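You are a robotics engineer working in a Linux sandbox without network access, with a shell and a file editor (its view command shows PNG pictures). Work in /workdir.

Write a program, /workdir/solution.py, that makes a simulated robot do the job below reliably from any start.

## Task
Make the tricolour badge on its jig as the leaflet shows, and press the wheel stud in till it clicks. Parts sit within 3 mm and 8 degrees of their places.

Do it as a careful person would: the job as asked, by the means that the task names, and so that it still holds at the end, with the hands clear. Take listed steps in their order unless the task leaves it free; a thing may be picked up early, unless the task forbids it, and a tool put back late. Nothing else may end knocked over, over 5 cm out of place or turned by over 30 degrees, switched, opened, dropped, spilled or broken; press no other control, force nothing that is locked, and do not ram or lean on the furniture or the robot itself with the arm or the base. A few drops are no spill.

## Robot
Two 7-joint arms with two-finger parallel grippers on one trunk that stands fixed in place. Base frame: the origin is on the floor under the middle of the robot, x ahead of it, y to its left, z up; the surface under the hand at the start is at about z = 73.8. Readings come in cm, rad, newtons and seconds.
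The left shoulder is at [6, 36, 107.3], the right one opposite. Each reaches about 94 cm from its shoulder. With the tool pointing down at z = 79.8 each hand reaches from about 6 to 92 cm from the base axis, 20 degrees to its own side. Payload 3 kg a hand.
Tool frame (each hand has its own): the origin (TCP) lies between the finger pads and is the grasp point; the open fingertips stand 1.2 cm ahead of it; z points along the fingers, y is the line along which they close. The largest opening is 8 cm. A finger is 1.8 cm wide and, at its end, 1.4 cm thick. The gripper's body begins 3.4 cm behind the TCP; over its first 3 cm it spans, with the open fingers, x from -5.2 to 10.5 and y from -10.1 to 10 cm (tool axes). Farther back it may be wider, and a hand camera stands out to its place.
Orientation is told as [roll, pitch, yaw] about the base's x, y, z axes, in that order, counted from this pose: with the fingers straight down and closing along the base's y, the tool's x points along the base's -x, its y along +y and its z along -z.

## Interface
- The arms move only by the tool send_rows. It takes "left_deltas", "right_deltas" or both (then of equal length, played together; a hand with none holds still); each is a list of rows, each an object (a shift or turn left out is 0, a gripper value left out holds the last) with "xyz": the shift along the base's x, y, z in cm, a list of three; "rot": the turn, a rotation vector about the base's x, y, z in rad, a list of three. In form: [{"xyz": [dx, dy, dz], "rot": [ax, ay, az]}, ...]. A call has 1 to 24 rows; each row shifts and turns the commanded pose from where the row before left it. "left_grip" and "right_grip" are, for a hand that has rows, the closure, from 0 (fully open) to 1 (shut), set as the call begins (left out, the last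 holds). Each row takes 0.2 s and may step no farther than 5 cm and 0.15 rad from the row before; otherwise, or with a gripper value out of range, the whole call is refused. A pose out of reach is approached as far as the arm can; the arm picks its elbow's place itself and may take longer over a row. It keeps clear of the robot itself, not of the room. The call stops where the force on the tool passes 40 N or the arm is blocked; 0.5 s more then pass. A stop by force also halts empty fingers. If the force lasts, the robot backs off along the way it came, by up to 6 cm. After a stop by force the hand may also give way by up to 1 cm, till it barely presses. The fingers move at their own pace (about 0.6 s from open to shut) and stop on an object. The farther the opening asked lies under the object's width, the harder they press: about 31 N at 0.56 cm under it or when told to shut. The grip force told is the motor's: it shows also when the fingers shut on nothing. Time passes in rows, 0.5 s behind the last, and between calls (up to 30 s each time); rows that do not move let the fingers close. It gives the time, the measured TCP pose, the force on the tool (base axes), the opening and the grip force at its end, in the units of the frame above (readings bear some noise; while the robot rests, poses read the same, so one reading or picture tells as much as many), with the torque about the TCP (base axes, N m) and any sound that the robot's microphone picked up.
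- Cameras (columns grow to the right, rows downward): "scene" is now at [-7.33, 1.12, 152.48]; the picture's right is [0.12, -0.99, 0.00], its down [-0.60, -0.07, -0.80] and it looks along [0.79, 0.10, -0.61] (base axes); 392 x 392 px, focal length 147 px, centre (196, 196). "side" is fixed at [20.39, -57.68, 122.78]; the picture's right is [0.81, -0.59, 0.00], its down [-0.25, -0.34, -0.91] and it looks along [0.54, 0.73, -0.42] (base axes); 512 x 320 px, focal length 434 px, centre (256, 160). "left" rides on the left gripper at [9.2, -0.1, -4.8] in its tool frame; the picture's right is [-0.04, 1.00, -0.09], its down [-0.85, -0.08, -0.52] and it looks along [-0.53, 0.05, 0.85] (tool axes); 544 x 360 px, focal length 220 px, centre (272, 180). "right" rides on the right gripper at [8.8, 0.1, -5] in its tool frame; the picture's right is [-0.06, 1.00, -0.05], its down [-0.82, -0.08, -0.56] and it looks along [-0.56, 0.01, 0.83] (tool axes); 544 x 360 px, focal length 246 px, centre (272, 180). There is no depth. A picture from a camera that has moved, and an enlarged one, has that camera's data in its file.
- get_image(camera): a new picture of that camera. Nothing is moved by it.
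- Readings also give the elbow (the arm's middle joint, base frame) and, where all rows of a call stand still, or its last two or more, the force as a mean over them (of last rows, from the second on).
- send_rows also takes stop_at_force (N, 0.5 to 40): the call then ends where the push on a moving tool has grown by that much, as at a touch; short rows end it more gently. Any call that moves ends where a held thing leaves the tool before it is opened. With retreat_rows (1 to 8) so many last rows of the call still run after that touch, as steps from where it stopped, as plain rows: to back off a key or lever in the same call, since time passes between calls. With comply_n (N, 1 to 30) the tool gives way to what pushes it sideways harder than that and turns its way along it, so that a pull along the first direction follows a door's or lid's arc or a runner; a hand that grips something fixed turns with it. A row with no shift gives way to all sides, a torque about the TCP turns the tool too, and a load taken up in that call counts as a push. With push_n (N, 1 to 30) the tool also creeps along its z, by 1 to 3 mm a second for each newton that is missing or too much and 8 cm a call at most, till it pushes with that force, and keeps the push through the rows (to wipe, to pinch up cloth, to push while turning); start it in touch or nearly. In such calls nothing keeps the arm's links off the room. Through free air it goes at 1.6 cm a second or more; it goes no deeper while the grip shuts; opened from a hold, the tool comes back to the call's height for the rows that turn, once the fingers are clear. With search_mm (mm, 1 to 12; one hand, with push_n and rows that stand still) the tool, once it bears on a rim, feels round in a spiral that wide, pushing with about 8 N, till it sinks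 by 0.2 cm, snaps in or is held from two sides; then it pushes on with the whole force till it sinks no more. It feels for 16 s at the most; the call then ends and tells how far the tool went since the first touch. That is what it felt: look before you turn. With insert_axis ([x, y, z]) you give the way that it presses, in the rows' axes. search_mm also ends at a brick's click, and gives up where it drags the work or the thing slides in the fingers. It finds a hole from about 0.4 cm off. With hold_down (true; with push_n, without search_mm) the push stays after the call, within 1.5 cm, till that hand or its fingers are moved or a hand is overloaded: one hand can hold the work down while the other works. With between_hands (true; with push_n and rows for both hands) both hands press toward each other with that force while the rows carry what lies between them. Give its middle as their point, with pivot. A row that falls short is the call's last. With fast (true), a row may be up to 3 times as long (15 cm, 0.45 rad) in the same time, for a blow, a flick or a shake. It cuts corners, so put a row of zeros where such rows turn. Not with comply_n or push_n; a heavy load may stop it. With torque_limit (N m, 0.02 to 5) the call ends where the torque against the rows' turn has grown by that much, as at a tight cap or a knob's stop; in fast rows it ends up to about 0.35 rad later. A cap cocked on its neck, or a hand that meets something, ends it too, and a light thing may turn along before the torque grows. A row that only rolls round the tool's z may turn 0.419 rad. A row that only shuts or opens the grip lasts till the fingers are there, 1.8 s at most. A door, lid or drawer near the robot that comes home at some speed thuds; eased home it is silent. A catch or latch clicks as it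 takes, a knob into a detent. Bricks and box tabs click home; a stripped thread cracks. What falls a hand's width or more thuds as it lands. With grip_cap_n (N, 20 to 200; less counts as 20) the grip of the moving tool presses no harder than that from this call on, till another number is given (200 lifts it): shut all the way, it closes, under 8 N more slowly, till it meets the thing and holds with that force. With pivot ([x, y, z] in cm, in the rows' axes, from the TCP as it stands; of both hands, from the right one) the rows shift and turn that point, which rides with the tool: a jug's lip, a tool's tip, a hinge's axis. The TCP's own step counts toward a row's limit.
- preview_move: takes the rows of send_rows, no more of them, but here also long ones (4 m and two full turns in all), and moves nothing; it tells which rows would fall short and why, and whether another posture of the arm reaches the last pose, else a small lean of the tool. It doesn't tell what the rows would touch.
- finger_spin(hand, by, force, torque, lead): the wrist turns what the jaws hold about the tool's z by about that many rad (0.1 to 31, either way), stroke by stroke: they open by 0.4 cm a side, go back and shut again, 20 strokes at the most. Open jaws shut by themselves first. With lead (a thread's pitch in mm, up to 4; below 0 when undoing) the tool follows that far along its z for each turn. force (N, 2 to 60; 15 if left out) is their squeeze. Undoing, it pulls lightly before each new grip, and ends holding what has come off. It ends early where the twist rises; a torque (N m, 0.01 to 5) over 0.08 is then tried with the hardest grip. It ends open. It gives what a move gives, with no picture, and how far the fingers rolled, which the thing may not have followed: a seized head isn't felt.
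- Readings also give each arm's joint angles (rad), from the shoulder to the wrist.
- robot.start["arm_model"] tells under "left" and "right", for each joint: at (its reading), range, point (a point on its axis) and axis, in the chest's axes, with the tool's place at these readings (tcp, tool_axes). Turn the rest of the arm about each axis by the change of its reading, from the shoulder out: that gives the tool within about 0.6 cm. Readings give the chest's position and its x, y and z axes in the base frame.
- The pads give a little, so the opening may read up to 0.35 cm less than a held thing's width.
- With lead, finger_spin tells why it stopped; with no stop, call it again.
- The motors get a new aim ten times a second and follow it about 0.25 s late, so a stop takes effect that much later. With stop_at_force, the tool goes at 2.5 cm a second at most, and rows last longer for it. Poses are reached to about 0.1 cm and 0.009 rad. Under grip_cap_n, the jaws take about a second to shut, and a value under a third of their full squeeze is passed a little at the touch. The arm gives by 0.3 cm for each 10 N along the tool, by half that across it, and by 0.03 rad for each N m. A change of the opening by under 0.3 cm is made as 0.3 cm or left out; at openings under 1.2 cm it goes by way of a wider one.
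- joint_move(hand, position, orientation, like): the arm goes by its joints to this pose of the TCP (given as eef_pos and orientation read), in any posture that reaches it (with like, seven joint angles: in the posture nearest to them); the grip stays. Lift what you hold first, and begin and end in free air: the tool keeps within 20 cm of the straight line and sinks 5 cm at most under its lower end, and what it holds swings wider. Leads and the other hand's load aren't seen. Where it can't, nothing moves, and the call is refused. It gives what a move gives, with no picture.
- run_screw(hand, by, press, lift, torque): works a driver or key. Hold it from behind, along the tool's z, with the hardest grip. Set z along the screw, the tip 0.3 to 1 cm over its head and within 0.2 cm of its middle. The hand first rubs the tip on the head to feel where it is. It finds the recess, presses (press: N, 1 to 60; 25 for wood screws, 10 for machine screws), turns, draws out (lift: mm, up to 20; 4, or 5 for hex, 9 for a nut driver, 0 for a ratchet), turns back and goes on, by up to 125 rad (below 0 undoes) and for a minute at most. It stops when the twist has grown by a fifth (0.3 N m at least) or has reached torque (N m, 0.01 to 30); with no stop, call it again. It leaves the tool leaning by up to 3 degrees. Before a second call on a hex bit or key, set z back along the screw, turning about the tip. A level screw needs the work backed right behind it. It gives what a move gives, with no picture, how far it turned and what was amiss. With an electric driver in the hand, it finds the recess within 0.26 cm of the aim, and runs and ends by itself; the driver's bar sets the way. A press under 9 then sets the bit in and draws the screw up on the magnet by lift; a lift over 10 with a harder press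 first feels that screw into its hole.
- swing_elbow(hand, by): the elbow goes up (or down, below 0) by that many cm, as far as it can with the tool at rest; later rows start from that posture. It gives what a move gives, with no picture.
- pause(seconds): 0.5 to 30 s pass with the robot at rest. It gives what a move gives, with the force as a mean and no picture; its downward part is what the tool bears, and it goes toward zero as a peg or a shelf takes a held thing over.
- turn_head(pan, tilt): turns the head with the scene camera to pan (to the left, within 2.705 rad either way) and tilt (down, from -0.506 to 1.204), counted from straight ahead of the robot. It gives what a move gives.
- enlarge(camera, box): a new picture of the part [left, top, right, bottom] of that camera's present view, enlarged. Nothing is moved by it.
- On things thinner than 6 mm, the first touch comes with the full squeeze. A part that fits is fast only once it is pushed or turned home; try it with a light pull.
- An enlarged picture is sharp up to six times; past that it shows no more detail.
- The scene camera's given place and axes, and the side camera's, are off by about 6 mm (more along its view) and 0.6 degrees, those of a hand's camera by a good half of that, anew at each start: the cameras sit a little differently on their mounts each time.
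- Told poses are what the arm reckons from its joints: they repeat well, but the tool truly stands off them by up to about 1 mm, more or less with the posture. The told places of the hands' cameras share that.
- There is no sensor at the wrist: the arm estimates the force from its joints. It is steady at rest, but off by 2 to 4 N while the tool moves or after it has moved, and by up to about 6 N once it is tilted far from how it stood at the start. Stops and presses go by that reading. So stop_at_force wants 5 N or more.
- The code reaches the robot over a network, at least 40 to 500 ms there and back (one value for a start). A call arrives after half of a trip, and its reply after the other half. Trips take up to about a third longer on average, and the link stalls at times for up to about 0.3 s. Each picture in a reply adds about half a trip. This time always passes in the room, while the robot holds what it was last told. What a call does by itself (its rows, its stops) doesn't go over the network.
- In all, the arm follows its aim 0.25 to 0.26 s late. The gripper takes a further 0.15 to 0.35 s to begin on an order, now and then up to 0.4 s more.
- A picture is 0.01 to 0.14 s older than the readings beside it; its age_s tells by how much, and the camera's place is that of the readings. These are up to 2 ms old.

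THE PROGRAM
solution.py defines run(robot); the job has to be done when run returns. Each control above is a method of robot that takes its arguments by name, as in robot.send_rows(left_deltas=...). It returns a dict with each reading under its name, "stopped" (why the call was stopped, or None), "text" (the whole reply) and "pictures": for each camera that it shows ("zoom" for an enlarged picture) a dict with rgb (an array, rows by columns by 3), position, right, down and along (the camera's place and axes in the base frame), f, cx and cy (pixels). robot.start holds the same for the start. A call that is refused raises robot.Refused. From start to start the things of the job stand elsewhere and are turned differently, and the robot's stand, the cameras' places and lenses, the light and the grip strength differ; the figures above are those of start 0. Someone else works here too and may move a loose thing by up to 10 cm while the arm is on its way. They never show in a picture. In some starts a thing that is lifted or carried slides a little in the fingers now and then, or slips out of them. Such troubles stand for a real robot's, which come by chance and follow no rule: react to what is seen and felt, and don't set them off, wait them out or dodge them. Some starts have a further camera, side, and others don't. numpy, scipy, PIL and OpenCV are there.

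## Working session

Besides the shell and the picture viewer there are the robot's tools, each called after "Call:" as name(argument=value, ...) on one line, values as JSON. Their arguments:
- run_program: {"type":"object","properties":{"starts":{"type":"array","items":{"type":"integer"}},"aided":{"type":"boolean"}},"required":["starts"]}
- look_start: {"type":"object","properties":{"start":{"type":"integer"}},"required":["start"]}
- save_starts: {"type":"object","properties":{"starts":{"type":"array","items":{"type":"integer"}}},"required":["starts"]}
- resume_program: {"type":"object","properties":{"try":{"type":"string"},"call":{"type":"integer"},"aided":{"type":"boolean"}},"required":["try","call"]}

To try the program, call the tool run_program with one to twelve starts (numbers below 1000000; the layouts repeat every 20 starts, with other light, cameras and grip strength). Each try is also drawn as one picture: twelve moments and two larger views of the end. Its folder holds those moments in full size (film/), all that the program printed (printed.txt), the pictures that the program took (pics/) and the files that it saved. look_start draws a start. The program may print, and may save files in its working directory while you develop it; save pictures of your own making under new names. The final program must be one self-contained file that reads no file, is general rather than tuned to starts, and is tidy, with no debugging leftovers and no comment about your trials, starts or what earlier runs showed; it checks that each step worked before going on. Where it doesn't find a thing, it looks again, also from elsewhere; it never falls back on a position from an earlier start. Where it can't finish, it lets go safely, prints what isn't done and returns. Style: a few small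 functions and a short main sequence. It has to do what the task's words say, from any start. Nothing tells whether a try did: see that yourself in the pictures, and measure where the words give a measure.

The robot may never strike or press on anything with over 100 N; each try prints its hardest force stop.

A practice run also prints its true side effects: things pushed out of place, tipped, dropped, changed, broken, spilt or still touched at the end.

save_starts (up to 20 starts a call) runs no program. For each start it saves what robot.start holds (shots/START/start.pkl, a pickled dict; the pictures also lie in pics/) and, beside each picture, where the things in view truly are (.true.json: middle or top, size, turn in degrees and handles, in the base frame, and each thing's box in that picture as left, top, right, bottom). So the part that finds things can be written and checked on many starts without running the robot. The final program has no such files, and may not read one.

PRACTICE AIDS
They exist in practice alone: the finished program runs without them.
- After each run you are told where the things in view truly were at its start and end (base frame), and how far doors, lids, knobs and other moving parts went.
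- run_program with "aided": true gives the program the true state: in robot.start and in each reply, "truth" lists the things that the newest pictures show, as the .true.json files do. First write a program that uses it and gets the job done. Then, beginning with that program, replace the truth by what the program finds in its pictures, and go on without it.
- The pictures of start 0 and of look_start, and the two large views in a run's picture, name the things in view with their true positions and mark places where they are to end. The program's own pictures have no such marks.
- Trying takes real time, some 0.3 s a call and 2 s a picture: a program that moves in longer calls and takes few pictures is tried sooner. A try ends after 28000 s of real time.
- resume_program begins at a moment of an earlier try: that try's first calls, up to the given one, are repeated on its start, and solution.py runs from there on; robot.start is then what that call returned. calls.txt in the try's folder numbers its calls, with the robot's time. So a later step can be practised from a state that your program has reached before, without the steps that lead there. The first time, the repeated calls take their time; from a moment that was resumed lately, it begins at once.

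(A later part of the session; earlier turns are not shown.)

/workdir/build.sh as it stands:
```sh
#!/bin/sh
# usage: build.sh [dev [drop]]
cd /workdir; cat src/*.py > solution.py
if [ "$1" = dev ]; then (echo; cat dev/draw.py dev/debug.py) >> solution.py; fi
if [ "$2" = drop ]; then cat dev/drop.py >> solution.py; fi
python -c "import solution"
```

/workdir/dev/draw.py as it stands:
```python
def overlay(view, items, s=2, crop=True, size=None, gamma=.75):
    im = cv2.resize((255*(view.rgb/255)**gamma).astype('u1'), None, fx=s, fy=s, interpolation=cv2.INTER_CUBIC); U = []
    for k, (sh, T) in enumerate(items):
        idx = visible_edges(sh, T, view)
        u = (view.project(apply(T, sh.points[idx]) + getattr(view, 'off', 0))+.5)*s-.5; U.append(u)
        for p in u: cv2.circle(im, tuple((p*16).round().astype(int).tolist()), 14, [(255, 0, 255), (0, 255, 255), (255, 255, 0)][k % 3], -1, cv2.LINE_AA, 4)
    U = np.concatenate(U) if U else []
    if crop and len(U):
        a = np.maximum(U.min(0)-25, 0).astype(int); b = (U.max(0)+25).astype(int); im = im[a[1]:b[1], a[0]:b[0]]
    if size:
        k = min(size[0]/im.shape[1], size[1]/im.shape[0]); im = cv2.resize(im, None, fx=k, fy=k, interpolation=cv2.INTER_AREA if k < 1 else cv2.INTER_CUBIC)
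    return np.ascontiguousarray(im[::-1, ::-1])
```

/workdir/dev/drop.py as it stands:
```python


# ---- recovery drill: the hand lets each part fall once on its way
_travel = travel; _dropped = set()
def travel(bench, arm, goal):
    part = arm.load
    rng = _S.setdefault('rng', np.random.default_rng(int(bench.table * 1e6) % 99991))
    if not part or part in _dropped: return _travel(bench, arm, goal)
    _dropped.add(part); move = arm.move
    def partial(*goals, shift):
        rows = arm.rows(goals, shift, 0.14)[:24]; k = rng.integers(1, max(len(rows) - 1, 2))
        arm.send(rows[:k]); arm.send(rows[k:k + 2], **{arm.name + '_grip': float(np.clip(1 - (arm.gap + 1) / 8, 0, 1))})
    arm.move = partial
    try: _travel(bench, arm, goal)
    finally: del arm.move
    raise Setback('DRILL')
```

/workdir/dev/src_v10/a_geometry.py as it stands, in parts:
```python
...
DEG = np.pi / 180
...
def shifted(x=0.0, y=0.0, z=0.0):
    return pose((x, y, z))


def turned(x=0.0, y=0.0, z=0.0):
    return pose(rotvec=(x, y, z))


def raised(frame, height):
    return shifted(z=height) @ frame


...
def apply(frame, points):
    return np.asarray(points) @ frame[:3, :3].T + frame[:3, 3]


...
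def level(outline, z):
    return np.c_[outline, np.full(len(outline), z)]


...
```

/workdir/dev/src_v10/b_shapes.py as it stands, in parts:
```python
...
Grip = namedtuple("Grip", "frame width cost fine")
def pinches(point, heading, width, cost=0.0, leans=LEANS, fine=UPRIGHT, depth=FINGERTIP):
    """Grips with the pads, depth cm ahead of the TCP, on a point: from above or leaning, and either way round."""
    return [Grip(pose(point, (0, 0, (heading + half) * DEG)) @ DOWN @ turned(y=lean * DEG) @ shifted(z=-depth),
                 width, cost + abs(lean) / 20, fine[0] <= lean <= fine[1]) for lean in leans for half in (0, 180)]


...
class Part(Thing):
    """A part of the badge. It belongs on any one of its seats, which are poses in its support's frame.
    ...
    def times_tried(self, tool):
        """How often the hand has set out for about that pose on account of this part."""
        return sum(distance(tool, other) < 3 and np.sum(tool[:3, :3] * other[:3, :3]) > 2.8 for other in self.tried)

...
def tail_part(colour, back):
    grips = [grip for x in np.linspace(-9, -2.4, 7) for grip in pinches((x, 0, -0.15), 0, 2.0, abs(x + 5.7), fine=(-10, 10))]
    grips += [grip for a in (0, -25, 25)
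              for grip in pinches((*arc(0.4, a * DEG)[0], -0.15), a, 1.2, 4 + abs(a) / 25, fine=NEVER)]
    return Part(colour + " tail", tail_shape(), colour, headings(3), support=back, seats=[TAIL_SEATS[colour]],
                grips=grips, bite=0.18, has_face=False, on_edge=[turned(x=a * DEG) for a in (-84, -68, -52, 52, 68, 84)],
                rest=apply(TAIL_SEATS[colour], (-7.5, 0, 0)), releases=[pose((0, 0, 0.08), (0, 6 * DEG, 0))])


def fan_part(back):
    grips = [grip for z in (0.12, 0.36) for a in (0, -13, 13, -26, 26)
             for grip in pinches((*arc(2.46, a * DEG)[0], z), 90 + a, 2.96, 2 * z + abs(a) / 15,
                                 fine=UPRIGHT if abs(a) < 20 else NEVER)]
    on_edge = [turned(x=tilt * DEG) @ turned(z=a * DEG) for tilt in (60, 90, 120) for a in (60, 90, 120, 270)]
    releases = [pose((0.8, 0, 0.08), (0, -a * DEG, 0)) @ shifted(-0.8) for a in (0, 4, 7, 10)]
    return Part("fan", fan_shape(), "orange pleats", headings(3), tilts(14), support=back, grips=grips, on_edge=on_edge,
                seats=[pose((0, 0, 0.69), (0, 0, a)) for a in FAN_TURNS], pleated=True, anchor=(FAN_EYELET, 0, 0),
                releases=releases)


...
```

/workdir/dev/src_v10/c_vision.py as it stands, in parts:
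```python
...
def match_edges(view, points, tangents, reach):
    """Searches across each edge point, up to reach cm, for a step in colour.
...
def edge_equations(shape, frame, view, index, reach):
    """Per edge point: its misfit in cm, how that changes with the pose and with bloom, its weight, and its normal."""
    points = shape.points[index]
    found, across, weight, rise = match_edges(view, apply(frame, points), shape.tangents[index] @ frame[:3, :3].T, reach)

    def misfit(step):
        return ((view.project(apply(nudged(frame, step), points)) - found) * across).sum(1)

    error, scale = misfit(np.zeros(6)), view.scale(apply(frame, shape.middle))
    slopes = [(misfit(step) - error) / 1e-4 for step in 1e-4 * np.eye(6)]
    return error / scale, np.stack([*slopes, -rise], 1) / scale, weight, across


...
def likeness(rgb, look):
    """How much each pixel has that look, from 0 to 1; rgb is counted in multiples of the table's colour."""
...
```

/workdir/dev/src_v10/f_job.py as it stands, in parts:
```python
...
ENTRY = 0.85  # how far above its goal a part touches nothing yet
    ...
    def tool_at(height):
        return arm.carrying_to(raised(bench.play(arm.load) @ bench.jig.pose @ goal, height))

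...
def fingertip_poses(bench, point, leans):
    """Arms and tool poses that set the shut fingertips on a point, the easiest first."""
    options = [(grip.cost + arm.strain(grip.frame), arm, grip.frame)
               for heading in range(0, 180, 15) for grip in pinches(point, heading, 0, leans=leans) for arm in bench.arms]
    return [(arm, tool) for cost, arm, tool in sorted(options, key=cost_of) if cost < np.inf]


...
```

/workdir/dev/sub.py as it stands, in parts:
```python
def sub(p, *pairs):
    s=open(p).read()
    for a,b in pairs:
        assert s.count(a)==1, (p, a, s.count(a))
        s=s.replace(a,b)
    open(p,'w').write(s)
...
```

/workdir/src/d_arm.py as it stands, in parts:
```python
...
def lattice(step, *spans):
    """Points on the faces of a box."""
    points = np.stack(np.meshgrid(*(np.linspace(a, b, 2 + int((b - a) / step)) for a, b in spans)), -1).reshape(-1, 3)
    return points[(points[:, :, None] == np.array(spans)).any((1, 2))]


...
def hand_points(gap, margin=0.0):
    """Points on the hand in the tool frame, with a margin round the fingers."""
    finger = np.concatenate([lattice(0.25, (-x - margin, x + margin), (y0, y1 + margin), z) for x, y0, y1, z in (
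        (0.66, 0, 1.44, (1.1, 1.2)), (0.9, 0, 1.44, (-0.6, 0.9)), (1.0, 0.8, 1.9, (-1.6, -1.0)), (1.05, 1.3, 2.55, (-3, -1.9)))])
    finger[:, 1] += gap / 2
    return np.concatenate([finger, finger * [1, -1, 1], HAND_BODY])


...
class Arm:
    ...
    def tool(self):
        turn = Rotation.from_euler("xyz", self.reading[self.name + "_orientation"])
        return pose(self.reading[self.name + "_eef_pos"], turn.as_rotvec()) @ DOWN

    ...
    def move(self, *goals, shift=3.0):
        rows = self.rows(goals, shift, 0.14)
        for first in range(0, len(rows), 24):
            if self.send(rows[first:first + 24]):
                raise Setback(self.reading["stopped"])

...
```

Call:
resume_program(try="033_start88", call=1)

```text
start 88: the program crashed; ended at 203 s after 114 calls; force stops 0; side effects: none; picture: runs/037_start88/film.png
truly, at the start (base frame, cm): badge back middle [83.3, 22.0, 74.6], turned 93.0 degrees; badge tail middle [63.9, 27.1, 75.8], turned -102.0 degrees; badge tail middle [65.8, 36.2, 75.8], turned -106.0 degrees; badge tail middle [65.2, 31.3, 75.8], turned -98.0 degrees; pleated fan middle [65.6, -5.4, 76.0], turned -105.0 degrees; pleated fan middle [72.1, -7.1, 76.0], turned -105.0 degrees; pleated fan middle [78.7, -8.9, 76.0], turned -105.0 degrees; large rosette middle [61.0, -12.4, 75.5], turned -110.0 degrees; small rosette middle [72.1, -19.1, 75.5], turned -37.0 degrees; wheel stud middle [86.5, -6.6, 74.7], turned -110.0 degrees; rosette board middle [71.1, -11.8, 75.7], turned -105.0 degrees; tail board middle [69.0, 30.3, 74.7], turned -104.0 degrees; white t-shirt middle [77.7, -45.4, 77.7], its own corners (two of the hem, then the upper outer ends) [[77.4, -39.2, 74.4], [78.1, -45.5,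 74.4], [68.4, -49.7, 74.3], [85.2, -40.2, 74.3]], the middle of its top edge [77.7, -54.5, 74.6], 19% lying open; badge jig middle [73.4, 10.1, 76.0], turned -105.0 degrees; laundry tray middle [77.1, -45.3, 76.6], turned -88.0 degrees
truly, at the end (base frame, cm): badge back middle [80.6, 19.4, 74.6], turned 91.0 degrees; badge tail middle [63.8, 27.1, 75.8], turned -102.0 degrees; badge tail middle [65.8, 36.2, 75.8], turned -106.0 degrees; badge tail middle [65.2, 31.3, 75.8], turned -98.0 degrees; pleated fan middle [65.3, -5.5, 76.0], turned -104.0 degrees; pleated fan middle [71.8, -7.2, 76.0], turned -104.0 degrees; pleated fan middle [78.4, -8.8, 76.0], turned -104.0 degrees; large rosette middle [59.4, -10.2, 75.1], turned -109.0 degrees; small rosette middle [71.9, -19.1, 75.5], turned -36.0 degrees; wheel stud middle [86.0, -7.1, 74.7], turned -41.0 degrees; tail board middle [68.9, 30.4, 74.7], turned -105.0 degrees
Traceback (most recent call last):
  File "solution.py", line 1684, in run
    try: _run(robot)
         ~~~~^^^^^^^
  File "solution.py", line 1700, in _drill
    raise SystemError('end of drill')
SystemError: end of drill
```

```bash
cd /workdir && grep -n -A60 DRAG runs/037_start88/log.txt | cut -c1-200 | head -70
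```

```text
27:PLAN [42] DRAG back cost 0
28-     [45] t=70.5 left 1 rows {'grip_cap_n': 20, 'left_grip': 1.0} -> [82.89 21.82 81.32] F [0.1, 0.0, -0.8] gap 0.06  
29-  #017 drag/approach back: [0.52] [82.59 21.97 74.3 ] tilt 6.9 yaw -177.0 d [-0.03 -0.07  0.1 ]
30-     [47] t=76.2 left 22 rows {'stop_at_force': 8} -> [82.83 21.85 76.88] F [0.0, -1.3, 1.8] gap 0.06  
31-     feel error [-0.03 -0.03 -0.11 -0.01 -0.03 -0.01]
32-     touch [-1.7, -0.7, 5.4] [-0.02  0.04  0.19]
33-     [51] t=82.8 left 8 rows {'push_n': 5} -> [82.83 21.93 76.48] F [-0.7, -0.8, 4.3] gap 0.09  
34-     [52] t=85.3 left 9 rows {'push_n': 5, 'stop_at_force': 14} -> [79.88 19.4  76.5 ] F [0.9, 2.6, 7.2] gap 0.06  
35-     [54] t=87.8 left 1 rows {'grip_cap_n': 20, 'left_grip': 0.9175} -> [79.77 19.29 81.26] F [1.0, -0.3, -1.2] gap 0.75  
36-  #018 look_afresh/find jig: [0.67] [78.34  8.77 77.25] tilt 0.1 yaw -14.9 d [-0.02 -0.09 -0.12]
37-TABLE 73.87 -> 73.87
38-  #019 look_afresh/find tail board: [0.72] [68.91 30.35 73.61] tilt 0.1 yaw -14.3 d [ 0.01  0.01 -0.26]
39-  #020 look_afresh/find back: [0.39 0.38 0.38 0.2 ] [79.87 19.41 74.14] tilt 6.4 yaw -179.0 d [ 0.25 -0.06 -0.37]
40:PLAN [64] DRAG wheel stud cost 0
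41-     [68] t=116.4 right 1 rows {'grip_cap_n': 20, 'right_grip': 1.0} -> [86.   -6.33 82.44] F [-0.3, -2.1, -1.0] gap 0.0  
42-  #021 drag/approach wheel stud: [0.61] [87.14 -7.16 74.84] tilt 69.9 yaw -35.0 d [-0.08 -0.09 -0.18]
43-     [70] t=121.9 right 22 rows {'stop_at_force': 8} -> [85.99 -6.3  78.26] F [2.4, -0.7, -2.2] gap 0.0  
44-     feel error [ 0.04  0.09  0.04 -0.16 -0.04  0.35]
45-     touch [2.0, -2.1, -0.7] [ 0.03 -0.09 -0.05]
46-     [74] t=129.0 right 8 rows {'push_n': 5} -> [86.2  -6.37 77.2 ] F [-0.2, -2.5, 5.7] gap 0.0  
47-     [75] t=131.5 right 9 rows {'push_n': 5, 'stop_at_force': 14} -> [83.55 -3.65 75.59] F [1.2, -1.4, -0.8] gap 0.0  
48-     [77] t=133.9 right 1 rows {'grip_cap_n': 20, 'right_grip': 0.925} -> [83.58 -3.69 80.51] F [-0.4, -0.9, -2.6] gap 0.6  
49-  #022 look_afresh/find jig: [0.68] [78.34  8.78 77.28] tilt 0.1 yaw -14.9 d [-0.    0.01 -0.09]
50-TABLE 73.87 -> 73.87
51-  #023 look_afresh/find rosette board: [0.7] [ 70.92 -11.77  73.76] tilt 0.1 yaw -13.7 d [-0.29 -0.03 -0.11]
52-  #024 look_afresh/find wheel stud: [0.14 0.51] [86.6  -7.68 74.85] tilt 69.6 yaw -56.0 d [ 1.91 -3.26  1.88]
53:PLAN [89] DRAG large rosette cost 0
54-     [93] t=164.3 left 1 rows {'grip_cap_n': 20, 'left_grip': 1.0} -> [ 60.13 -12.7   82.47] F [-0.7, 0.0, -2.0] gap 0.0  
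55-  #025 drag/approach large rosette: [0.58] [ 60.74 -12.59  75.41] tilt 7.7 yaw 7.4 d [-0.06 -0.06  0.03]
56-     [95] t=170.0 left 22 rows {'stop_at_force': 8} -> [ 60.18 -12.68  78.35] F [-0.5, 0.6, 3.2] gap 0.0  
57-     feel error [ 0.09  0.08  0.16  0.    0.   -0.23]
58-     touch [-0.7, 0.6, 1.5] [-0.03 -0.08 -0.03]
59-     [99] t=177.5 left 8 rows {'push_n': 5} -> [ 60.05 -12.86  77.46] F [-1.6, 1.8, 4.5] gap 0.0  
60-     [100] t=180.0 left 9 rows {'push_n': 5, 'stop_at_force': 14} -> [58.05 -9.41 76.92] F [0.8, -0.5, -0.5] gap 0.0  
61-     [102] t=182.4 left 1 rows {'grip_cap_n': 20, 'left_grip': 0.925} -> [58.07 -9.42 81.88] F [0.0, 0.1, -1.2] gap 0.6  
62-  #026 look_afresh/find jig: [0.67] [78.34  8.78 77.28] tilt 0.1 yaw -14.9 d [ 0.    0.   -0.09]
63-TABLE 73.87 -> 73.87
64-  #027 look_afresh/find rosette board: [0.68] [ 70.94 -11.76  73.77] tilt 0.1 yaw -13.8 d [ 0.02  0.   -0.1 ]
65-  #028 look_afresh/find large rosette: [0.27 0.52] [ 59.49 -10.12  75.04] tilt 24.7 yaw 7.9 d [ 0.78 -0.88  0.2 ]
66-Traceback (most recent call last):
67-  File "solution.py", line 1684, in run
68-    try: _run(robot)
69-         ~~~~^^^^^^^
70-  File "solution.py", line 1700, in _drill
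71-    raise SystemError('end of drill')
72-SystemError: end of drill
```

```bash
cd /workdir && ./build.sh && awk 'length>120{print FILENAME": "FNR": "length": "$0}' src/*.py
```

```text
src/a_geometry.py: 148: 122:         counts = np.ceil(length / spacing).astype(int) * (real[edges[:, 2:]].all(1) & (cosine < 0.9995) & (length > 0.03))
src/b_shapes.py: 53: 121:     return np.array([level(slot, -0.8), level(outer, -0.8), level(outer, 0), level(slot, 0), level(slot, -0.8)]) + origin
src/b_shapes.py: 150: 121:     def __init__(self, name, shape, look, turns, *leans, support, seats, grips, has_face=True, on_edge=(), pleated=False,
src/b_shapes.py: 156: 121:         self.back_grips = [Grip(side @ grip.frame, grip.width, grip.cost, False) for grip in grips for side in sides[1:]]
src/b_shapes.py: 179: 125:     grips = [grip for x in np.linspace(-9, -2.4, 7) for grip in pinches((x, 0, -0.15), 0, 2.0, abs(x + 5.7), fine=(-10, 10))]
src/b_shapes.py: 183: 121:                 grips=grips, bite=0.18, has_face=False, on_edge=[turned(x=a * DEG) for a in (-84, -68, -52, 52, 68, 84)],
src/c_vision.py: 105: 121:     found, across, weight, rise = match_edges(view, apply(frame, points), shape.tangents[index] @ frame[:3, :3].T, reach)
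src/c_vision.py: 159: 123:         votes = np.tensordot(-np.conj(along ** 2).astype(np.complex64), windows[rows, columns], 1).real / (len(index) + 10)
src/c_vision.py: 279: 124:         scores.append(cv2.filter2D(like, -1, inside / inside.sum() - around / around.sum(), borderType=cv2.BORDER_CONSTANT))
src/d_arm.py: 46: 129:         (0.66, 0, 1.44, (1.1, 1.2)), (0.9, 0, 1.44, (-0.6, 0.9)), (1.0, 0.8, 1.9, (-1.6, -1.0)), (1.05, 1.3, 2.55, (-3, -1.9)))])
src/d_arm.py: 174: 122:             self.command(self.robot.joint_move, hand=self.name, position=self.home[:3, 3].tolist(), orientation=[0, 0, 0],
src/e_bench.py: 199: 133:     patches = cv2.findContours((likeness(rgb, "teal") * sight > 0.5).astype(np.uint8), cv2.RETR_EXTERNAL, cv2.CHAIN_APPROX_SIMPLE)[0]
src/f_job.py: 12: 126:     return any(relief.clearance(shifted(x, y) @ tool, hand_points(width)) < depth for x, y in rectangle(-0.2, 0.2, -0.2, 0.2))
src/f_job.py: 16: 124:     """How tight it is round the fingers at a grip, infinite if the arm would meet something, and the spare to come with."""
src/f_job.py: 35: 139:         costs = [cost + arm.strain(place) + 0.2 * abs(arm.coordinates(place)[5] - yaw) + 0.6 * part.times_tried(place) for place in places]
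src/f_job.py: 150: 121:     """Measures the jig behind the part, and the part's host. A camera that looks nearly level goes by the host alone."""
src/f_job.py: 197: 136:         arm.move(raised(arm.tool, max(tool_at(ENTRY)[2, 3] - arm.tool[2, 3], 0)), tool_at(ENTRY + 1.2), tool_at(ENTRY + 0.3), shift=1.0)
src/f_job.py: 276: 122:                for heading in range(0, 180, 15) for grip in pinches(point, heading, 0, leans=leans) for arm in bench.arms]
```

```bash
cd /workdir && cp solution.py /tmp/before.py && python - <<'EOF'
exec(open('dev/sub.py').read())
sub('src/a_geometry.py',
 ('        counts = np.ceil(length / spacing).astype(int) * (real[edges[:, 2:]].all(1) & (cosine < 0.9995) & (length > 0.03))\n',
  '        bent = real[edges[:, 2:]].all(1) & (cosine < 0.9995) & (length > 0.03)\n        counts = np.ceil(length / spacing).astype(int) * bent\n'))
sub('src/b_shapes.py',
 ('    return np.array([level(slot, -0.8), level(outer, -0.8), level(outer, 0), level(slot, 0), level(slot, -0.8)]) + origin\n',
  '    loops = [level(slot, -0.8), level(outer, -0.8), level(outer, 0), level(slot, 0), level(slot, -0.8)]\n    return np.array(loops) + origin\n'),
 ('has_face=True, on_edge=(), pleated=False,\n                 bite=0.0, anchor=(0, 0, 0), host=None, onward=0.0, rest=None, releases=(shifted(z=0.08),)):',
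  'has_face=True, on_edge=(),\n                 pleated=False, bite=0.0, anchor=(0, 0, 0), host=None, onward=0.0, rest=None,\n                 releases=(shifted(z=0.08),)):'),
 ('[Grip(side @ grip.frame, grip.width, grip.cost, False) for grip in grips for side in sides[1:]]',
  '[grip._replace(frame=side @ grip.frame, fine=False) for grip in grips for side in sides[1:]]'),
 ('np.linspace(-9, -2.4, 7) for grip in','np.linspace(-9, -2.4, 7)\n             for grip in'),
 ('    return Part(colour + " tail"','    on_edge = [turned(x=a * DEG) for a in (-84, -68, -52, 52, 68, 84)]\n    return Part(colour + " tail"'),
 ('on_edge=[turned(x=a * DEG) for a in (-84, -68, -52, 52, 68, 84)],','on_edge=on_edge,'))
sub('src/c_vision.py',
 ('    points = shape.points[index]\n    found, across, weight, rise = match_edges(view, apply(frame, points), shape.tangents[index] @ frame[:3, :3].T, reach)',
  '    points, tangents = shape.points[index], shape.tangents[index] @ frame[:3, :3].T\n    found, across, weight, rise = match_edges(view, apply(frame, points), tangents, reach)'),
 ('        votes = np.tensordot(-np.conj(along ** 2).astype(np.complex64), windows[rows, columns], 1).real / (len(index) + 10)',
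  '        wanted = -np.conj(along ** 2).astype(np.complex64)\n        votes = np.tensordot(wanted, windows[rows, columns], 1).real / (len(index) + 10)'),
 ('        scores.append(cv2.filter2D(like, -1, inside / inside.sum() - around / around.sum(), borderType=cv2.BORDER_CONSTANT))',
  '        kernel = inside / inside.sum() - around / around.sum()\n        scores.append(cv2.filter2D(like, -1, kernel, borderType=cv2.BORDER_CONSTANT))'))
sub('src/d_arm.py',
 ('''    finger = np.concatenate([lattice(0.25, (-x - margin, x + margin), (y0, y1 + margin), z) for x, y0, y1, z in (
        (0.66, 0, 1.44, (1.1, 1.2)), (0.9, 0, 1.44, (-0.6, 0.9)), (1.0, 0.8, 1.9, (-1.6, -1.0)), (1.05, 1.3, 2.55, (-3, -1.9)))])''',
  '''    pieces = ((0.66, 0, 1.44, (1.1, 1.2)), (0.9, 0, 1.44, (-0.6, 0.9)),
              (1.0, 0.8, 1.9, (-1.6, -1.0)), (1.05, 1.3, 2.55, (-3, -1.9)))
    finger = np.concatenate([lattice(0.25, (-x - margin, x + margin), (y0, y1 + margin), z) for x, y0, y1, z in pieces])'''),
 ('position=self.home[:3, 3].tolist(), orientation=[0, 0, 0],\n                         like=','position=self.home[:3, 3].tolist(),\n                         orientation=[0, 0, 0], like='))
sub('src/e_bench.py',
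 ('    patches = cv2.findContours((likeness(rgb, "teal") * sight > 0.5).astype(np.uint8), cv2.RETR_EXTERNAL, cv2.CHAIN_APPROX_SIMPLE)[0]',
  '    blue = (likeness(rgb, "teal") * sight > 0.5).astype(np.uint8)\n    patches = cv2.findContours(blue, cv2.RETR_EXTERNAL, cv2.CHAIN_APPROX_SIMPLE)[0]'))
sub('src/f_job.py',
 ('< depth for x, y in rectangle','< depth\n               for x, y in rectangle'),
 ('"""How tight it is round the fingers at a grip, infinite if the arm would meet something, and the spare to come with."""',
  '"""How tight it is round the fingers at a grip, infinite if the arm would meet something, and the spare to use."""'),
 ('0.6 * part.times_tried(place) for place in places]','0.6 * part.times_tried(place)\n                 for place in places]'),
 ("A camera that looks nearly level goes by the host alone.","A nearly level view goes by the host alone."),
 ('        arm.move(raised(arm.tool, max(tool_at(ENTRY)[2, 3] - arm.tool[2, 3], 0)), tool_at(ENTRY + 1.2), tool_at(ENTRY + 0.3), shift=1.0)',
  '        lifted = raised(arm.tool, max(tool_at(ENTRY)[2, 3] - arm.tool[2, 3], 0))\n        arm.move(lifted, tool_at(ENTRY + 1.2), tool_at(ENTRY + 0.3), shift=1.0)'),
 ('''arm, grip.frame)
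               for heading in range(0, 180, 15) for grip in pinches(point, heading, 0, leans=leans) for arm in bench.arms]''',
  '''arm, grip.frame) for heading in range(0, 180, 15)
               for grip in pinches(point, heading, 0, leans=leans) for arm in bench.arms]'''))
EOF
./build.sh && awk 'length>120' solution.py | wc -l; grep -nE "open\(|pickle|imwrite|truth|debug|start [0-9]" solution.py; wc -l solution.py; md5sum solution.py; cp solution.py dev/final_a.py
```

```text
0
1605 solution.py
f1c54372da52799bc9220abf52e58800  solution.py
```

Call:
run_program(starts=[100,101,102,103,104,105,106,107,108,109])

```text
start 100: the program ran to its end; ended at 1113 s after 693 calls; force stops 0; side effects: none; picture: runs/038_start100/film.png
truly, at the start (base frame, cm): badge back middle [79.6, 25.0, 75.5], turned -149.0 degrees; badge tail middle [66.9, 29.0, 75.4], turned -111.0 degrees; badge tail middle [66.0, 24.6, 75.4], turned -99.0 degrees; badge tail middle [68.0, 34.0, 75.4], turned -100.0 degrees; pleated fan middle [66.0, -5.9, 75.6], turned -81.0 degrees; pleated fan middle [72.7, -4.9, 75.6], turned -81.0 degrees; pleated fan middle [79.4, -3.8, 75.6], turned -81.0 degrees; large rosette middle [65.4, -20.0, 75.0], turned 54.0 degrees; small rosette middle [78.7, -12.2, 75.0], turned -122.0 degrees; wheel stud middle [85.5, -17.9, 74.7], turned -17.0 degrees; rosette board middle [73.6, -9.6, 75.3], turned -81.0 degrees; tail board middle [71.0, 28.7, 74.4], turned -99.0 degrees; badge jig middle [71.7, 9.8, 75.6], turned -90.0 degrees
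truly, at the end (base frame, cm): badge back middle [76.3, 9.5, 77.3], turned -87.0 degrees; badge tail middle [69.3, 12.2, 77.4], turned -101.0 degrees; badge tail middle [68.8, 9.2, 77.4], turned -87.0 degrees; badge tail middle [69.6, 6.2, 77.4], turned -74.0 degrees; pleated fan middle [75.7, 11.6, 78.0], turned 32.0 degrees; pleated fan middle [79.4, 9.6, 78.0], turned -88.0 degrees; pleated fan middle [75.9, 7.4, 78.0], turned 152.0 degrees; large rosette middle [77.0, 9.5, 78.4], turned 54.0 degrees; small rosette middle [77.0, 9.5, 79.1], turned -111.0 degrees; wheel stud middle [77.0, 9.5, 78.9], turned -119.0 degrees; tail board middle [65.8, 28.2, 74.4], turned -97.0 degrees
orange tail: stopped in row 8 (left hand): the held thing left the tool; the commanded pose is now the measured one
orange tail: it isn't where it was
orange tail: no hand can get at it
orange tail: it isn't where it was
orange tail: it isn't where it was
orange tail: it isn't where it was
orange tail: it isn't where it was
orange tail: it isn't where it was
orange tail: it isn't where it was
The badge is made and its stud has clicked in.

start 101: the program ran to its end; ended at 593 s after 403 calls; force stops 0; side effects: none; picture: runs/038_start101/film.png
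truly, at the start (base frame, cm): badge back middle [75.0, 15.2, 75.5], turned -134.0 degrees; badge tail middle [59.7, 17.3, 75.6], turned -98.0 degrees; badge tail middle [61.0, 22.5, 75.6], turned -93.0 degrees; badge tail middle [60.8, 27.1, 75.6], turned 75.0 degrees; pleated fan middle [58.0, -11.2, 75.8], turned -96.0 degrees; pleated fan middle [64.8, -11.8, 75.8], turned -96.0 degrees; pleated fan middle [71.5, -12.5, 75.8], turned -96.0 degrees; large rosette middle [53.5, -23.9, 75.1], turned -59.0 degrees; small rosette middle [65.4, -21.6, 75.6], turned 120.0 degrees; wheel stud middle [70.0, -28.0, 74.4], turned 159.0 degrees; tail board middle [65.1, 21.4, 74.5], turned -97.0 degrees; rosette board middle [64.4, -16.6, 75.5], turned -96.0 degrees; badge jig middle [64.0, 3.0, 75.8], turned -103.0 degrees; badge leaflet middle [92.9, -0.4, 86.9], turned -94.0 degrees; white t-shirt middle [66.6, -54.8, 77.5], its own corners (two of the hem, then the upper outer ends) [[67.0, -48.6, 74.1], [67.0, -54.9, 74.1], [56.9, -58.0, 74.1], [74.7, -50.5, 74.1]], the middle of its top edge [65.6, -63.8, 74.3], 19% lying open; laundry tray middle [66.0, -54.6, 76.4], turned -94.0 degrees
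truly, at the end (base frame, cm): badge back middle [68.4, 1.9, 77.4], turned -104.0 degrees; badge tail middle [62.5, 6.5, 77.5], turned -117.0 degrees; badge tail middle [61.1, 3.7, 77.5], turned -103.0 degrees; badge tail middle [61.0, 0.5, 77.5], turned -89.0 degrees; pleated fan middle [67.4, 0.1, 78.2], turned 136.0 degrees; pleated fan middle [68.3, 4.1, 78.2], turned 16.0 degrees; pleated fan middle [71.4, 1.2, 78.2], turned -105.0 degrees; large rosette middle [69.0, 1.8, 78.6], turned -57.0 degrees; small rosette middle [69.1, 1.8, 79.3], turned 123.0 degrees; wheel stud middle [69.0, 1.8, 79.0], turned 155.0 degrees; white t-shirt middle [66.6, -54.8, 77.5], its own corners (two of the hem, then the upper outer ends) [[67.0, -48.6, 74.1], [67.0, -54.9, 74.1], [56.9, -58.0, 74.1], [74.7, -50.5, 74.1]], the middle of its top edge [65.6, -63.8, 74.3], 19% lying open; laundry tray middle [66.0, -54.6, 76.4], turned -94.0 degrees; tail board middle [65.1, 21.4, 74.5], turned -97.0 degrees
The badge is made and its stud has clicked in.

start 102: the program ran to its end; ended at 697 s after 446 calls; force stops 0; side effects: none; picture: runs/038_start102/film.png
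truly, at the start (base frame, cm): badge back middle [83.3, 26.1, 75.3], turned -84.0 degrees; badge tail middle [67.1, 12.0, 76.1], turned 97.0 degrees; badge tail middle [67.0, 21.8, 76.1], turned -92.0 degrees; badge tail middle [67.0, 16.9, 76.1], turned -81.0 degrees; pleated fan middle [66.6, -15.8, 76.3], turned -96.0 degrees; pleated fan middle [73.4, -16.5, 76.3], turned -96.0 degrees; pleated fan middle [80.1, -17.3, 76.3], turned -136.0 degrees; large rosette middle [62.2, -29.3, 75.7], turned -127.0 degrees; small rosette middle [73.9, -26.2, 76.2], turned -96.0 degrees; wheel stud middle [62.2, -18.7, 75.4], turned -147.0 degrees; tail board middle [71.7, 16.9, 75.1], turned -90.0 degrees; rosette board middle [73.0, -21.3, 76.0], turned -96.0 degrees; badge jig middle [70.7, -0.5, 76.3], turned -96.0 degrees
truly, at the end (base frame, cm): badge back middle [75.2, -0.9, 78.0], turned -96.0 degrees; badge tail middle [68.6, 2.7, 78.1], turned -109.0 degrees; badge tail middle [67.7, -0.2, 78.1], turned -96.0 degrees; badge tail middle [68.0, -3.3, 78.1], turned -82.0 degrees; pleated fan middle [78.3, -1.3, 78.7], turned -97.0 degrees; pleated fan middle [74.9, 1.2, 78.7], turned 22.0 degrees; pleated fan middle [74.5, -2.9, 78.7], turned 146.0 degrees; large rosette middle [75.8, -1.0, 79.2], turned -127.0 degrees; small rosette middle [75.9, -1.0, 79.9], turned -98.0 degrees; wheel stud middle [75.9, -1.0, 79.6], turned -96.0 degrees
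white tail: stopped in row 5 (left hand): the held thing left the tool; the commanded pose is now the measured one
large rosette: stopped in row 3 (right hand): the held thing left the tool; the commanded pose is now the measured one
The badge is made and its stud has clicked in.

start 103: the program ran to its end; ended at 534 s after 348 calls; force stops 0; side effects: none; picture: runs/038_start103/film.png
truly, at the start (base frame, cm): badge back middle [75.9, 8.9, 76.6], turned 59.0 degrees; badge tail middle [62.9, 13.8, 76.8], turned -99.0 degrees; badge tail middle [63.2, 19.0, 76.8], turned -88.0 degrees; badge tail middle [63.2, 9.3, 76.8], turned -91.0 degrees; pleated fan middle [57.4, -20.5, 77.0], turned -94.0 degrees; pleated fan middle [64.2, -21.0, 77.0], turned -94.0 degrees; pleated fan middle [71.0, -21.4, 77.0], turned -94.0 degrees; large rosette middle [55.1, -33.9, 76.4], turned 35.0 degrees; small rosette middle [69.6, -33.4, 76.4], turned -92.0 degrees; wheel stud middle [75.9, -33.2, 75.7], turned -154.0 degrees; rosette board middle [64.0, -25.8, 76.7], turned -94.0 degrees; badge jig middle [66.0, -6.6, 77.0], turned -93.0 degrees; tail board middle [67.6, 14.0, 75.8], turned -91.0 degrees; badge leaflet middle [92.2, 2.3, 88.1], turned -96.0 degrees
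truly, at the end (base frame, cm): badge back middle [70.6, -6.7, 78.7], turned -93.0 degrees; badge tail middle [63.8, -3.4, 78.8], turned -106.0 degrees; badge tail middle [63.1, -6.4, 78.8], turned -92.0 degrees; badge tail middle [63.6, -9.5, 78.8], turned -79.0 degrees; pleated fan middle [70.0, -8.8, 79.4], turned 148.0 degrees; pleated fan middle [73.7, -6.8, 79.4], turned -92.0 degrees; pleated fan middle [70.2, -4.6, 79.4], turned 27.0 degrees; large rosette middle [71.4, -6.7, 79.8], turned 35.0 degrees; small rosette middle [71.3, -6.7, 80.5], turned -92.0 degrees; wheel stud middle [71.3, -6.8, 80.3], turned -129.0 degrees; rosette board middle [64.0, -25.8, 76.7], turned -94.0 degrees; white t-shirt middle [68.5, -61.0, 78.7], its own corners (two of the hem, then the upper outer ends) [[68.7, -54.8, 75.4], [68.9, -61.1, 75.4], [59.0, -64.6, 75.4], [76.4, -56.4, 75.4]], the middle of its top edge [67.9, -70.1, 75.6], 19% lying open; flag middle [75.3, 48.0, 76.7], its own corners [[72.2, 40.6, 75.3], [69.5, 50.3, 75.0], [70.2, 56.8, 75.0], [84.7, 44.4, 75.0]], 36% lying open; laundry tray middle [67.9, -60.9, 77.6], turned -92.0 degrees
The badge is made and its stud has clicked in.

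start 104: the program ran to its end; ended at 558 s after 350 calls; force stops 0; side effects: none; picture: runs/038_start104/film.png
truly, at the start (base frame, cm): badge back middle [75.9, 34.5, 76.6], turned 42.0 degrees; badge tail middle [61.9, 25.2, 76.9], turned -83.0 degrees; badge tail middle [64.3, 35.1, 76.9], turned -105.0 degrees; badge tail middle [63.0, 29.6, 76.9], turned -109.0 degrees; pleated fan middle [62.4, -8.4, 77.1], turned -74.0 degrees; pleated fan middle [68.9, -6.5, 77.1], turned -74.0 degrees; pleated fan middle [75.5, -4.7, 77.1], turned -74.0 degrees; large rosette middle [58.9, -20.2, 75.6], turned 84.0 degrees; small rosette middle [70.1, -17.7, 76.5], turned -23.0 degrees; wheel stud middle [80.3, -19.6, 76.1], turned 162.0 degrees; tail board middle [67.3, 29.3, 75.8], turned -100.0 degrees; rosette board middle [70.4, -11.1, 76.8], turned -74.0 degrees; badge jig middle [67.3, 8.7, 77.1], turned -83.0 degrees
truly, at the end (base frame, cm): badge back middle [71.8, 9.3, 78.8], turned -83.0 degrees; badge tail middle [64.6, 11.5, 78.8], turned -97.0 degrees; badge tail middle [64.3, 8.4, 78.8], turned -82.0 degrees; badge tail middle [65.3, 5.5, 78.8], turned -68.0 degrees; pleated fan middle [70.9, 11.4, 79.5], turned 38.0 degrees; pleated fan middle [74.8, 9.7, 79.5], turned -85.0 degrees; pleated fan middle [71.4, 7.2, 79.5], turned 157.0 degrees; large rosette middle [72.4, 9.4, 79.9], turned 81.0 degrees; small rosette middle [72.4, 9.4, 80.6], turned -20.0 degrees; wheel stud middle [72.4, 9.4, 80.4], turned -108.0 degrees; tail board middle [67.3, 29.3, 75.8], turned -100.0 degrees; white t-shirt middle [76.7, -46.3, 78.8], its own corners (two of the hem, then the upper outer ends) [[76.3, -40.1, 75.5], [77.1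, -46.4, 75.5], [67.6, -50.8, 75.4], [84.2, -41.0, 75.4]], the middle of its top edge [76.9, -55.4, 75.7], 19% lying open
The badge is made and its stud has clicked in.

start 105: the program ran to its end; ended at 510 s after 345 calls; force stops 0; side effects: none; picture: runs/038_start105/film.png
truly, at the start (base frame, cm): badge back middle [71.9, 15.3, 74.7], turned -101.0 degrees; badge tail middle [57.6, 25.4, 75.0], turned -92.0 degrees; badge tail middle [58.6, 15.8, 75.0], turned -87.0 degrees; badge tail middle [58.5, 20.7, 75.0], turned -86.0 degrees; pleated fan middle [52.2, -11.5, 75.2], turned -110.0 degrees; pleated fan middle [59.0, -11.5, 75.2], turned -120.0 degrees; pleated fan middle [65.8, -11.5, 75.2], turned -113.0 degrees; large rosette middle [52.8, -24.7, 74.8], turned 97.0 degrees; small rosette middle [62.2, -27.4, 73.8], turned -177.0 degrees; wheel stud middle [68.4, -23.2, 75.2], turned 127.0 degrees; rosette board middle [59.2, -16.3, 74.9], turned -90.0 degrees; tail board middle [62.6, 20.9, 74.0], turned -87.0 degrees; badge jig middle [62.2, 2.9, 75.2], turned -89.0 degrees; badge leaflet middle [89.4, 5.4, 86.4], turned -89.0 degrees; white t-shirt middle [65.2, -53.3, 77.0], its own corners (two of the hem, then the upper outer ends) [[65.3, -47.1, 73.6], [65.6, -53.4, 73.6], [55.7, -57.1, 73.6], [73.1, -48.5, 73.6]], the middle of its top edge [64.7, -62.3, 73.8], 19% lying open; laundry tray middle [64.6, -53.2, 75.8], turned -91.0 degrees
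truly, at the end (base frame, cm): badge back middle [66.8, 2.9, 76.9], turned -89.0 degrees; badge tail middle [59.8, 5.9, 77.0], turned -103.0 degrees; badge tail middle [59.2, 2.8, 77.0], turned -89.0 degrees; badge tail middle [59.9, -0.2, 77.0], turned -75.0 degrees; pleated fan middle [66.2, 4.9, 77.6], turned 31.0 degrees; pleated fan middle [69.8, 2.9, 77.6], turned -88.0 degrees; pleated fan middle [66.3, 0.7, 77.6], turned 152.0 degrees; large rosette middle [67.4, 2.8, 78.1], turned 102.0 degrees; small rosette middle [67.4, 2.8, 78.8], turned 180.0 degrees; wheel stud middle [67.4, 2.9, 78.5], turned -117.0 degrees; white t-shirt middle [65.2, -53.3, 77.0], its own corners (two of the hem, then the upper outer ends) [[65.3, -47.1, 73.6], [65.6, -53.4, 73.6], [55.7, -57.1, 73.6], [73.1, -48.5, 73.6]], the middle of its top edge [64.7, -62.3, 73.8], 19% lying open; laundry tray middle [64.6, -53.2, 75.8], turned -91.0 degrees; tail board middle [62.6, 20.9, 74.0], turned -87.0 degrees; rosette board middle [59.1, -16.2, 74.9], turned -90.0 degrees; flag middle [70.0, 55.9, 74.9], its own corners [[67.1, 48.3, 73.6], [64.2, 58.0, 73.2], [64.8, 64.6, 73.2], [79.6, 52.4, 73.3]], 36% lying open
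The badge is made and its stud has clicked in.

start 106: the program ran to its end; ended at 641 s after 402 calls; force stops 0; side effects: none; picture: runs/038_start106/film.png
truly, at the start (base frame, cm): badge back middle [74.8, 22.0, 76.2], turned 77.0 degrees; badge tail middle [63.6, 16.1, 76.2], turned -78.0 degrees; badge tail middle [65.1, 11.6, 76.2], turned 85.0 degrees; badge tail middle [62.3, 21.3, 76.2], turned 105.0 degrees; pleated fan middle [64.1, -17.5, 76.4], turned -102.0 degrees; pleated fan middle [70.7, -18.9, 76.4], turned -137.0 degrees; pleated fan middle [77.4, -20.2, 76.4], turned -102.0 degrees; large rosette middle [76.7, -33.9, 75.8], turned -167.0 degrees; small rosette middle [65.7, -26.0, 75.9], turned 165.0 degrees; wheel stud middle [82.2, -20.2, 75.4], turned 37.0 degrees; tail board middle [67.9, 17.0, 75.1], turned -78.0 degrees; badge jig middle [69.0, -4.1, 76.4], turned -107.0 degrees; rosette board middle [69.9, -23.6, 76.1], turned -102.0 degrees
truly, at the end (base frame, cm): badge back middle [73.3, -5.4, 78.1], turned -107.0 degrees; badge tail middle [67.6, -0.5, 78.1], turned -120.0 degrees; badge tail middle [66.1, -3.2, 78.1], turned -106.0 degrees; badge tail middle [65.8, -6.3, 78.1], turned -92.0 degrees; pleated fan middle [72.2, -7.2, 78.8], turned 132.0 degrees; pleated fan middle [76.2, -6.3, 78.8], turned -106.0 degrees; pleated fan middle [73.4, -3.2, 78.8], turned 14.0 degrees; large rosette middle [73.9, -5.5, 79.2], turned -164.0 degrees; small rosette middle [73.9, -5.6, 79.9], turned 166.0 degrees; wheel stud middle [73.9, -5.6, 79.7], turned -118.0 degrees; rosette board middle [69.8, -23.5, 76.1], turned -101.0 degrees; flag middle [74.5, 50.5, 76.1], its own corners [[72.2, 42.7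, 74.7], [68.5, 52.1, 74.3], [68.5, 58.7, 74.3], [84.3, 47.8, 74.4]], 36% lying open
The badge is made and its stud has clicked in.

start 107: the program ran to its end; ended at 844 s after 446 calls; force stops 0; side effects: none; picture: runs/038_start107/film.png
truly, at the start (base frame, cm): badge back middle [74.2, 24.4, 76.2], turned 96.0 degrees; badge tail middle [60.8, 23.9, 76.6], turned 68.0 degrees; badge tail middle [60.2, 19.2, 76.6], turned 64.0 degrees; badge tail middle [59.8, 14.0, 76.6], turned -94.0 degrees; pleated fan middle [49.8, -18.1, 76.8], turned -83.0 degrees; pleated fan middle [56.5, -17.2, 76.8], turned -83.0 degrees; pleated fan middle [63.1, -16.0, 76.8], turned -29.0 degrees; large rosette middle [48.4, -28.0, 76.3], turned 23.0 degrees; small rosette middle [58.5, -30.4, 76.1], turned -145.0 degrees; wheel stud middle [69.5, -26.1, 76.7], turned 24.0 degrees; rosette board middle [57.3, -21.9, 76.5], turned -83.0 degrees; tail board middle [64.4, 18.5, 75.5], turned -99.0 degrees; badge jig middle [63.1, -0.2, 76.8], turned -95.0 degrees; white t-shirt middle [60.8, -57.0, 78.5], its own corners (two of the hem, then the upper outer ends) [[61.4, -50.8, 75.2], [61.2, -57.2, 75.2], [51.0, -59.9, 75.1], [69.0, -53.0, 75.1]], the middle of its top edge [59.5, -66.0, 75.4], 19% lying open; laundry tray middle [60.2, -56.8, 77.4], turned -96.0 degrees; badge leaflet middle [87.8, -13.1, 87.9], turned -91.0 degrees
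truly, at the end (base frame, cm): badge back middle [67.7, -0.7, 78.4], turned -95.0 degrees; badge tail middle [61.1, 3.0, 78.5], turned -110.0 degrees; badge tail middle [60.2, 0.0, 78.5], turned -96.0 degrees; badge tail middle [60.6, -3.1, 78.5], turned -82.0 degrees; pleated fan middle [66.9, -2.7, 79.2], turned 144.0 degrees; pleated fan middle [67.4, 1.4, 79.2], turned 25.0 degrees; pleated fan middle [70.7, -1.0, 79.2], turned -94.0 degrees; large rosette middle [68.3, -0.8, 79.6], turned 21.0 degrees; small rosette middle [68.4, -0.8, 80.3], turned -148.0 degrees; wheel stud middle [68.4, -0.8, 80.1], turned -155.0 degrees; white t-shirt middle [60.8, -57.0, 78.5], its own corners (two of the hem, then the upper outer ends) [[61.4, -50.8, 75.2], [61.2, -57.2, 75.2], [51.0, -59.9, 75.1], [69.0, -53.0, 75.1]], the middle of its top edge [59.5, -66.0, 75.4], 19% lying open; rosette board middle [57.1, -21.9, 76.5], turned -82.0 degrees; laundry tray middle [60.2, -56.8, 77.4], turned -96.0 degrees; tail board middle [64.4, 18.5, 75.5], turned -99.0 degrees
wheel stud: it isn't where it was
The badge is made and its stud has clicked in.

start 108: the program ran to its end; ended at 792 s after 414 calls; force stops 0; side effects: none; picture: runs/038_start108/film.png
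truly, at the start (base frame, cm): badge back middle [83.3, 22.0, 74.4], turned 93.0 degrees; badge tail middle [63.9, 27.1, 75.6], turned -102.0 degrees; badge tail middle [65.8, 36.2, 75.6], turned -106.0 degrees; badge tail middle [65.2, 31.3, 75.6], turned -98.0 degrees; pleated fan middle [65.6, -5.4, 75.8], turned -105.0 degrees; pleated fan middle [72.1, -7.1, 75.8], turned -105.0 degrees; pleated fan middle [78.7, -8.9, 75.8], turned -105.0 degrees; large rosette middle [61.0, -12.4, 75.3], turned -110.0 degrees; small rosette middle [72.1, -19.1, 75.3], turned -37.0 degrees; wheel stud middle [86.5, -6.6, 74.5], turned -110.0 degrees; tail board middle [69.0, 30.3, 74.6], turned -104.0 degrees; rosette board middle [71.1, -11.8, 75.5], turned -105.0 degrees; badge jig middle [73.4, 10.1, 75.8], turned -105.0 degrees
truly, at the end (base frame, cm): badge back middle [77.8, 8.8, 77.5], turned -105.0 degrees; badge tail middle [72.0, 13.6, 77.6], turned -119.0 degrees; badge tail middle [70.6, 10.8, 77.6], turned -106.0 degrees; badge tail middle [70.4, 7.7, 77.6], turned -92.0 degrees; pleated fan middle [76.8, 6.9, 78.2], turned 133.0 degrees; pleated fan middle [77.9, 10.9, 78.2], turned 15.0 degrees; pleated fan middle [80.8, 7.9, 78.2], turned -106.0 degrees; large rosette middle [78.5, 8.6, 78.6], turned -111.0 degrees; small rosette middle [78.5, 8.6, 79.3], turned -8.0 degrees; wheel stud middle [78.4, 8.6, 79.1], turned -89.0 degrees; tail board middle [69.0, 30.4, 74.6], turned -104.0 degrees
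The badge is made and its stud has clicked in.

start 109: the program ran to its end; ended at 813 s after 435 calls; force stops 0; side effects: none; picture: runs/038_start109/film.png
truly, at the start (base frame, cm): badge back middle [80.3, 10.7, 74.9], turned 58.0 degrees; badge tail middle [69.9, 17.7, 75.2], turned -95.0 degrees; badge tail middle [69.8, 22.6, 75.2], turned 102.0 degrees; badge tail middle [69.0, 13.2, 75.2], turned 71.0 degrees; pleated fan middle [62.2, -15.1, 75.4], turned -102.0 degrees; pleated fan middle [68.9, -16.4, 75.4], turned -66.0 degrees; pleated fan middle [75.5, -17.9, 75.4], turned -102.0 degrees; large rosette middle [58.7, -30.2, 74.1], turned -122.0 degrees; small rosette middle [68.4, -26.2, 75.3], turned -102.0 degrees; wheel stud middle [75.1, -25.1, 75.4], turned -166.0 degrees; tail board middle [74.2, 17.3, 74.2], turned -95.0 degrees; badge jig middle [69.8, -1.8, 75.4], turned -96.0 degrees; rosette board middle [68.0, -21.2, 75.1], turned -102.0 degrees; badge leaflet middle [96.8, 0.0, 86.6], turned -95.0 degrees; flag middle [83.2, 50.2, 75.1], its own corners [[79.6, 43.0, 73.8], [77.5, 52.9, 73.4], [78.6, 59.3, 73.4], [92.4, 46.0, 73.5]], 36% lying open
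truly, at the end (base frame, cm): badge back middle [74.3, -2.2, 77.1], turned -96.0 degrees; badge tail middle [67.8, 1.5, 77.2], turned -110.0 degrees; badge tail middle [66.8, -1.5, 77.2], turned -95.0 degrees; badge tail middle [67.2, -4.6, 77.2], turned -82.0 degrees; pleated fan middle [77.4, -2.5, 77.8], turned -96.0 degrees; pleated fan middle [74.0, -0.1, 77.8], turned 24.0 degrees; pleated fan middle [73.6, -4.3, 77.8], turned 143.0 degrees; large rosette middle [74.9, -2.3, 78.3], turned -125.0 degrees; small rosette middle [75.0, -2.3, 79.0], turned -104.0 degrees; wheel stud middle [75.0, -2.3, 78.7], turned -91.0 degrees; white t-shirt middle [69.3, -58.1, 77.2], its own corners (two of the hem, then the upper outer ends) [[69.9, -52.0, 73.8], [69.7, -58.3, 73.8], [59.6, -61.1, 73.8], [77.5, -54.1, 73.8]], the middle of its top edge [68.1, -67.1, 74.0], 19% lying open
The badge is made and its stud has clicked in.
```

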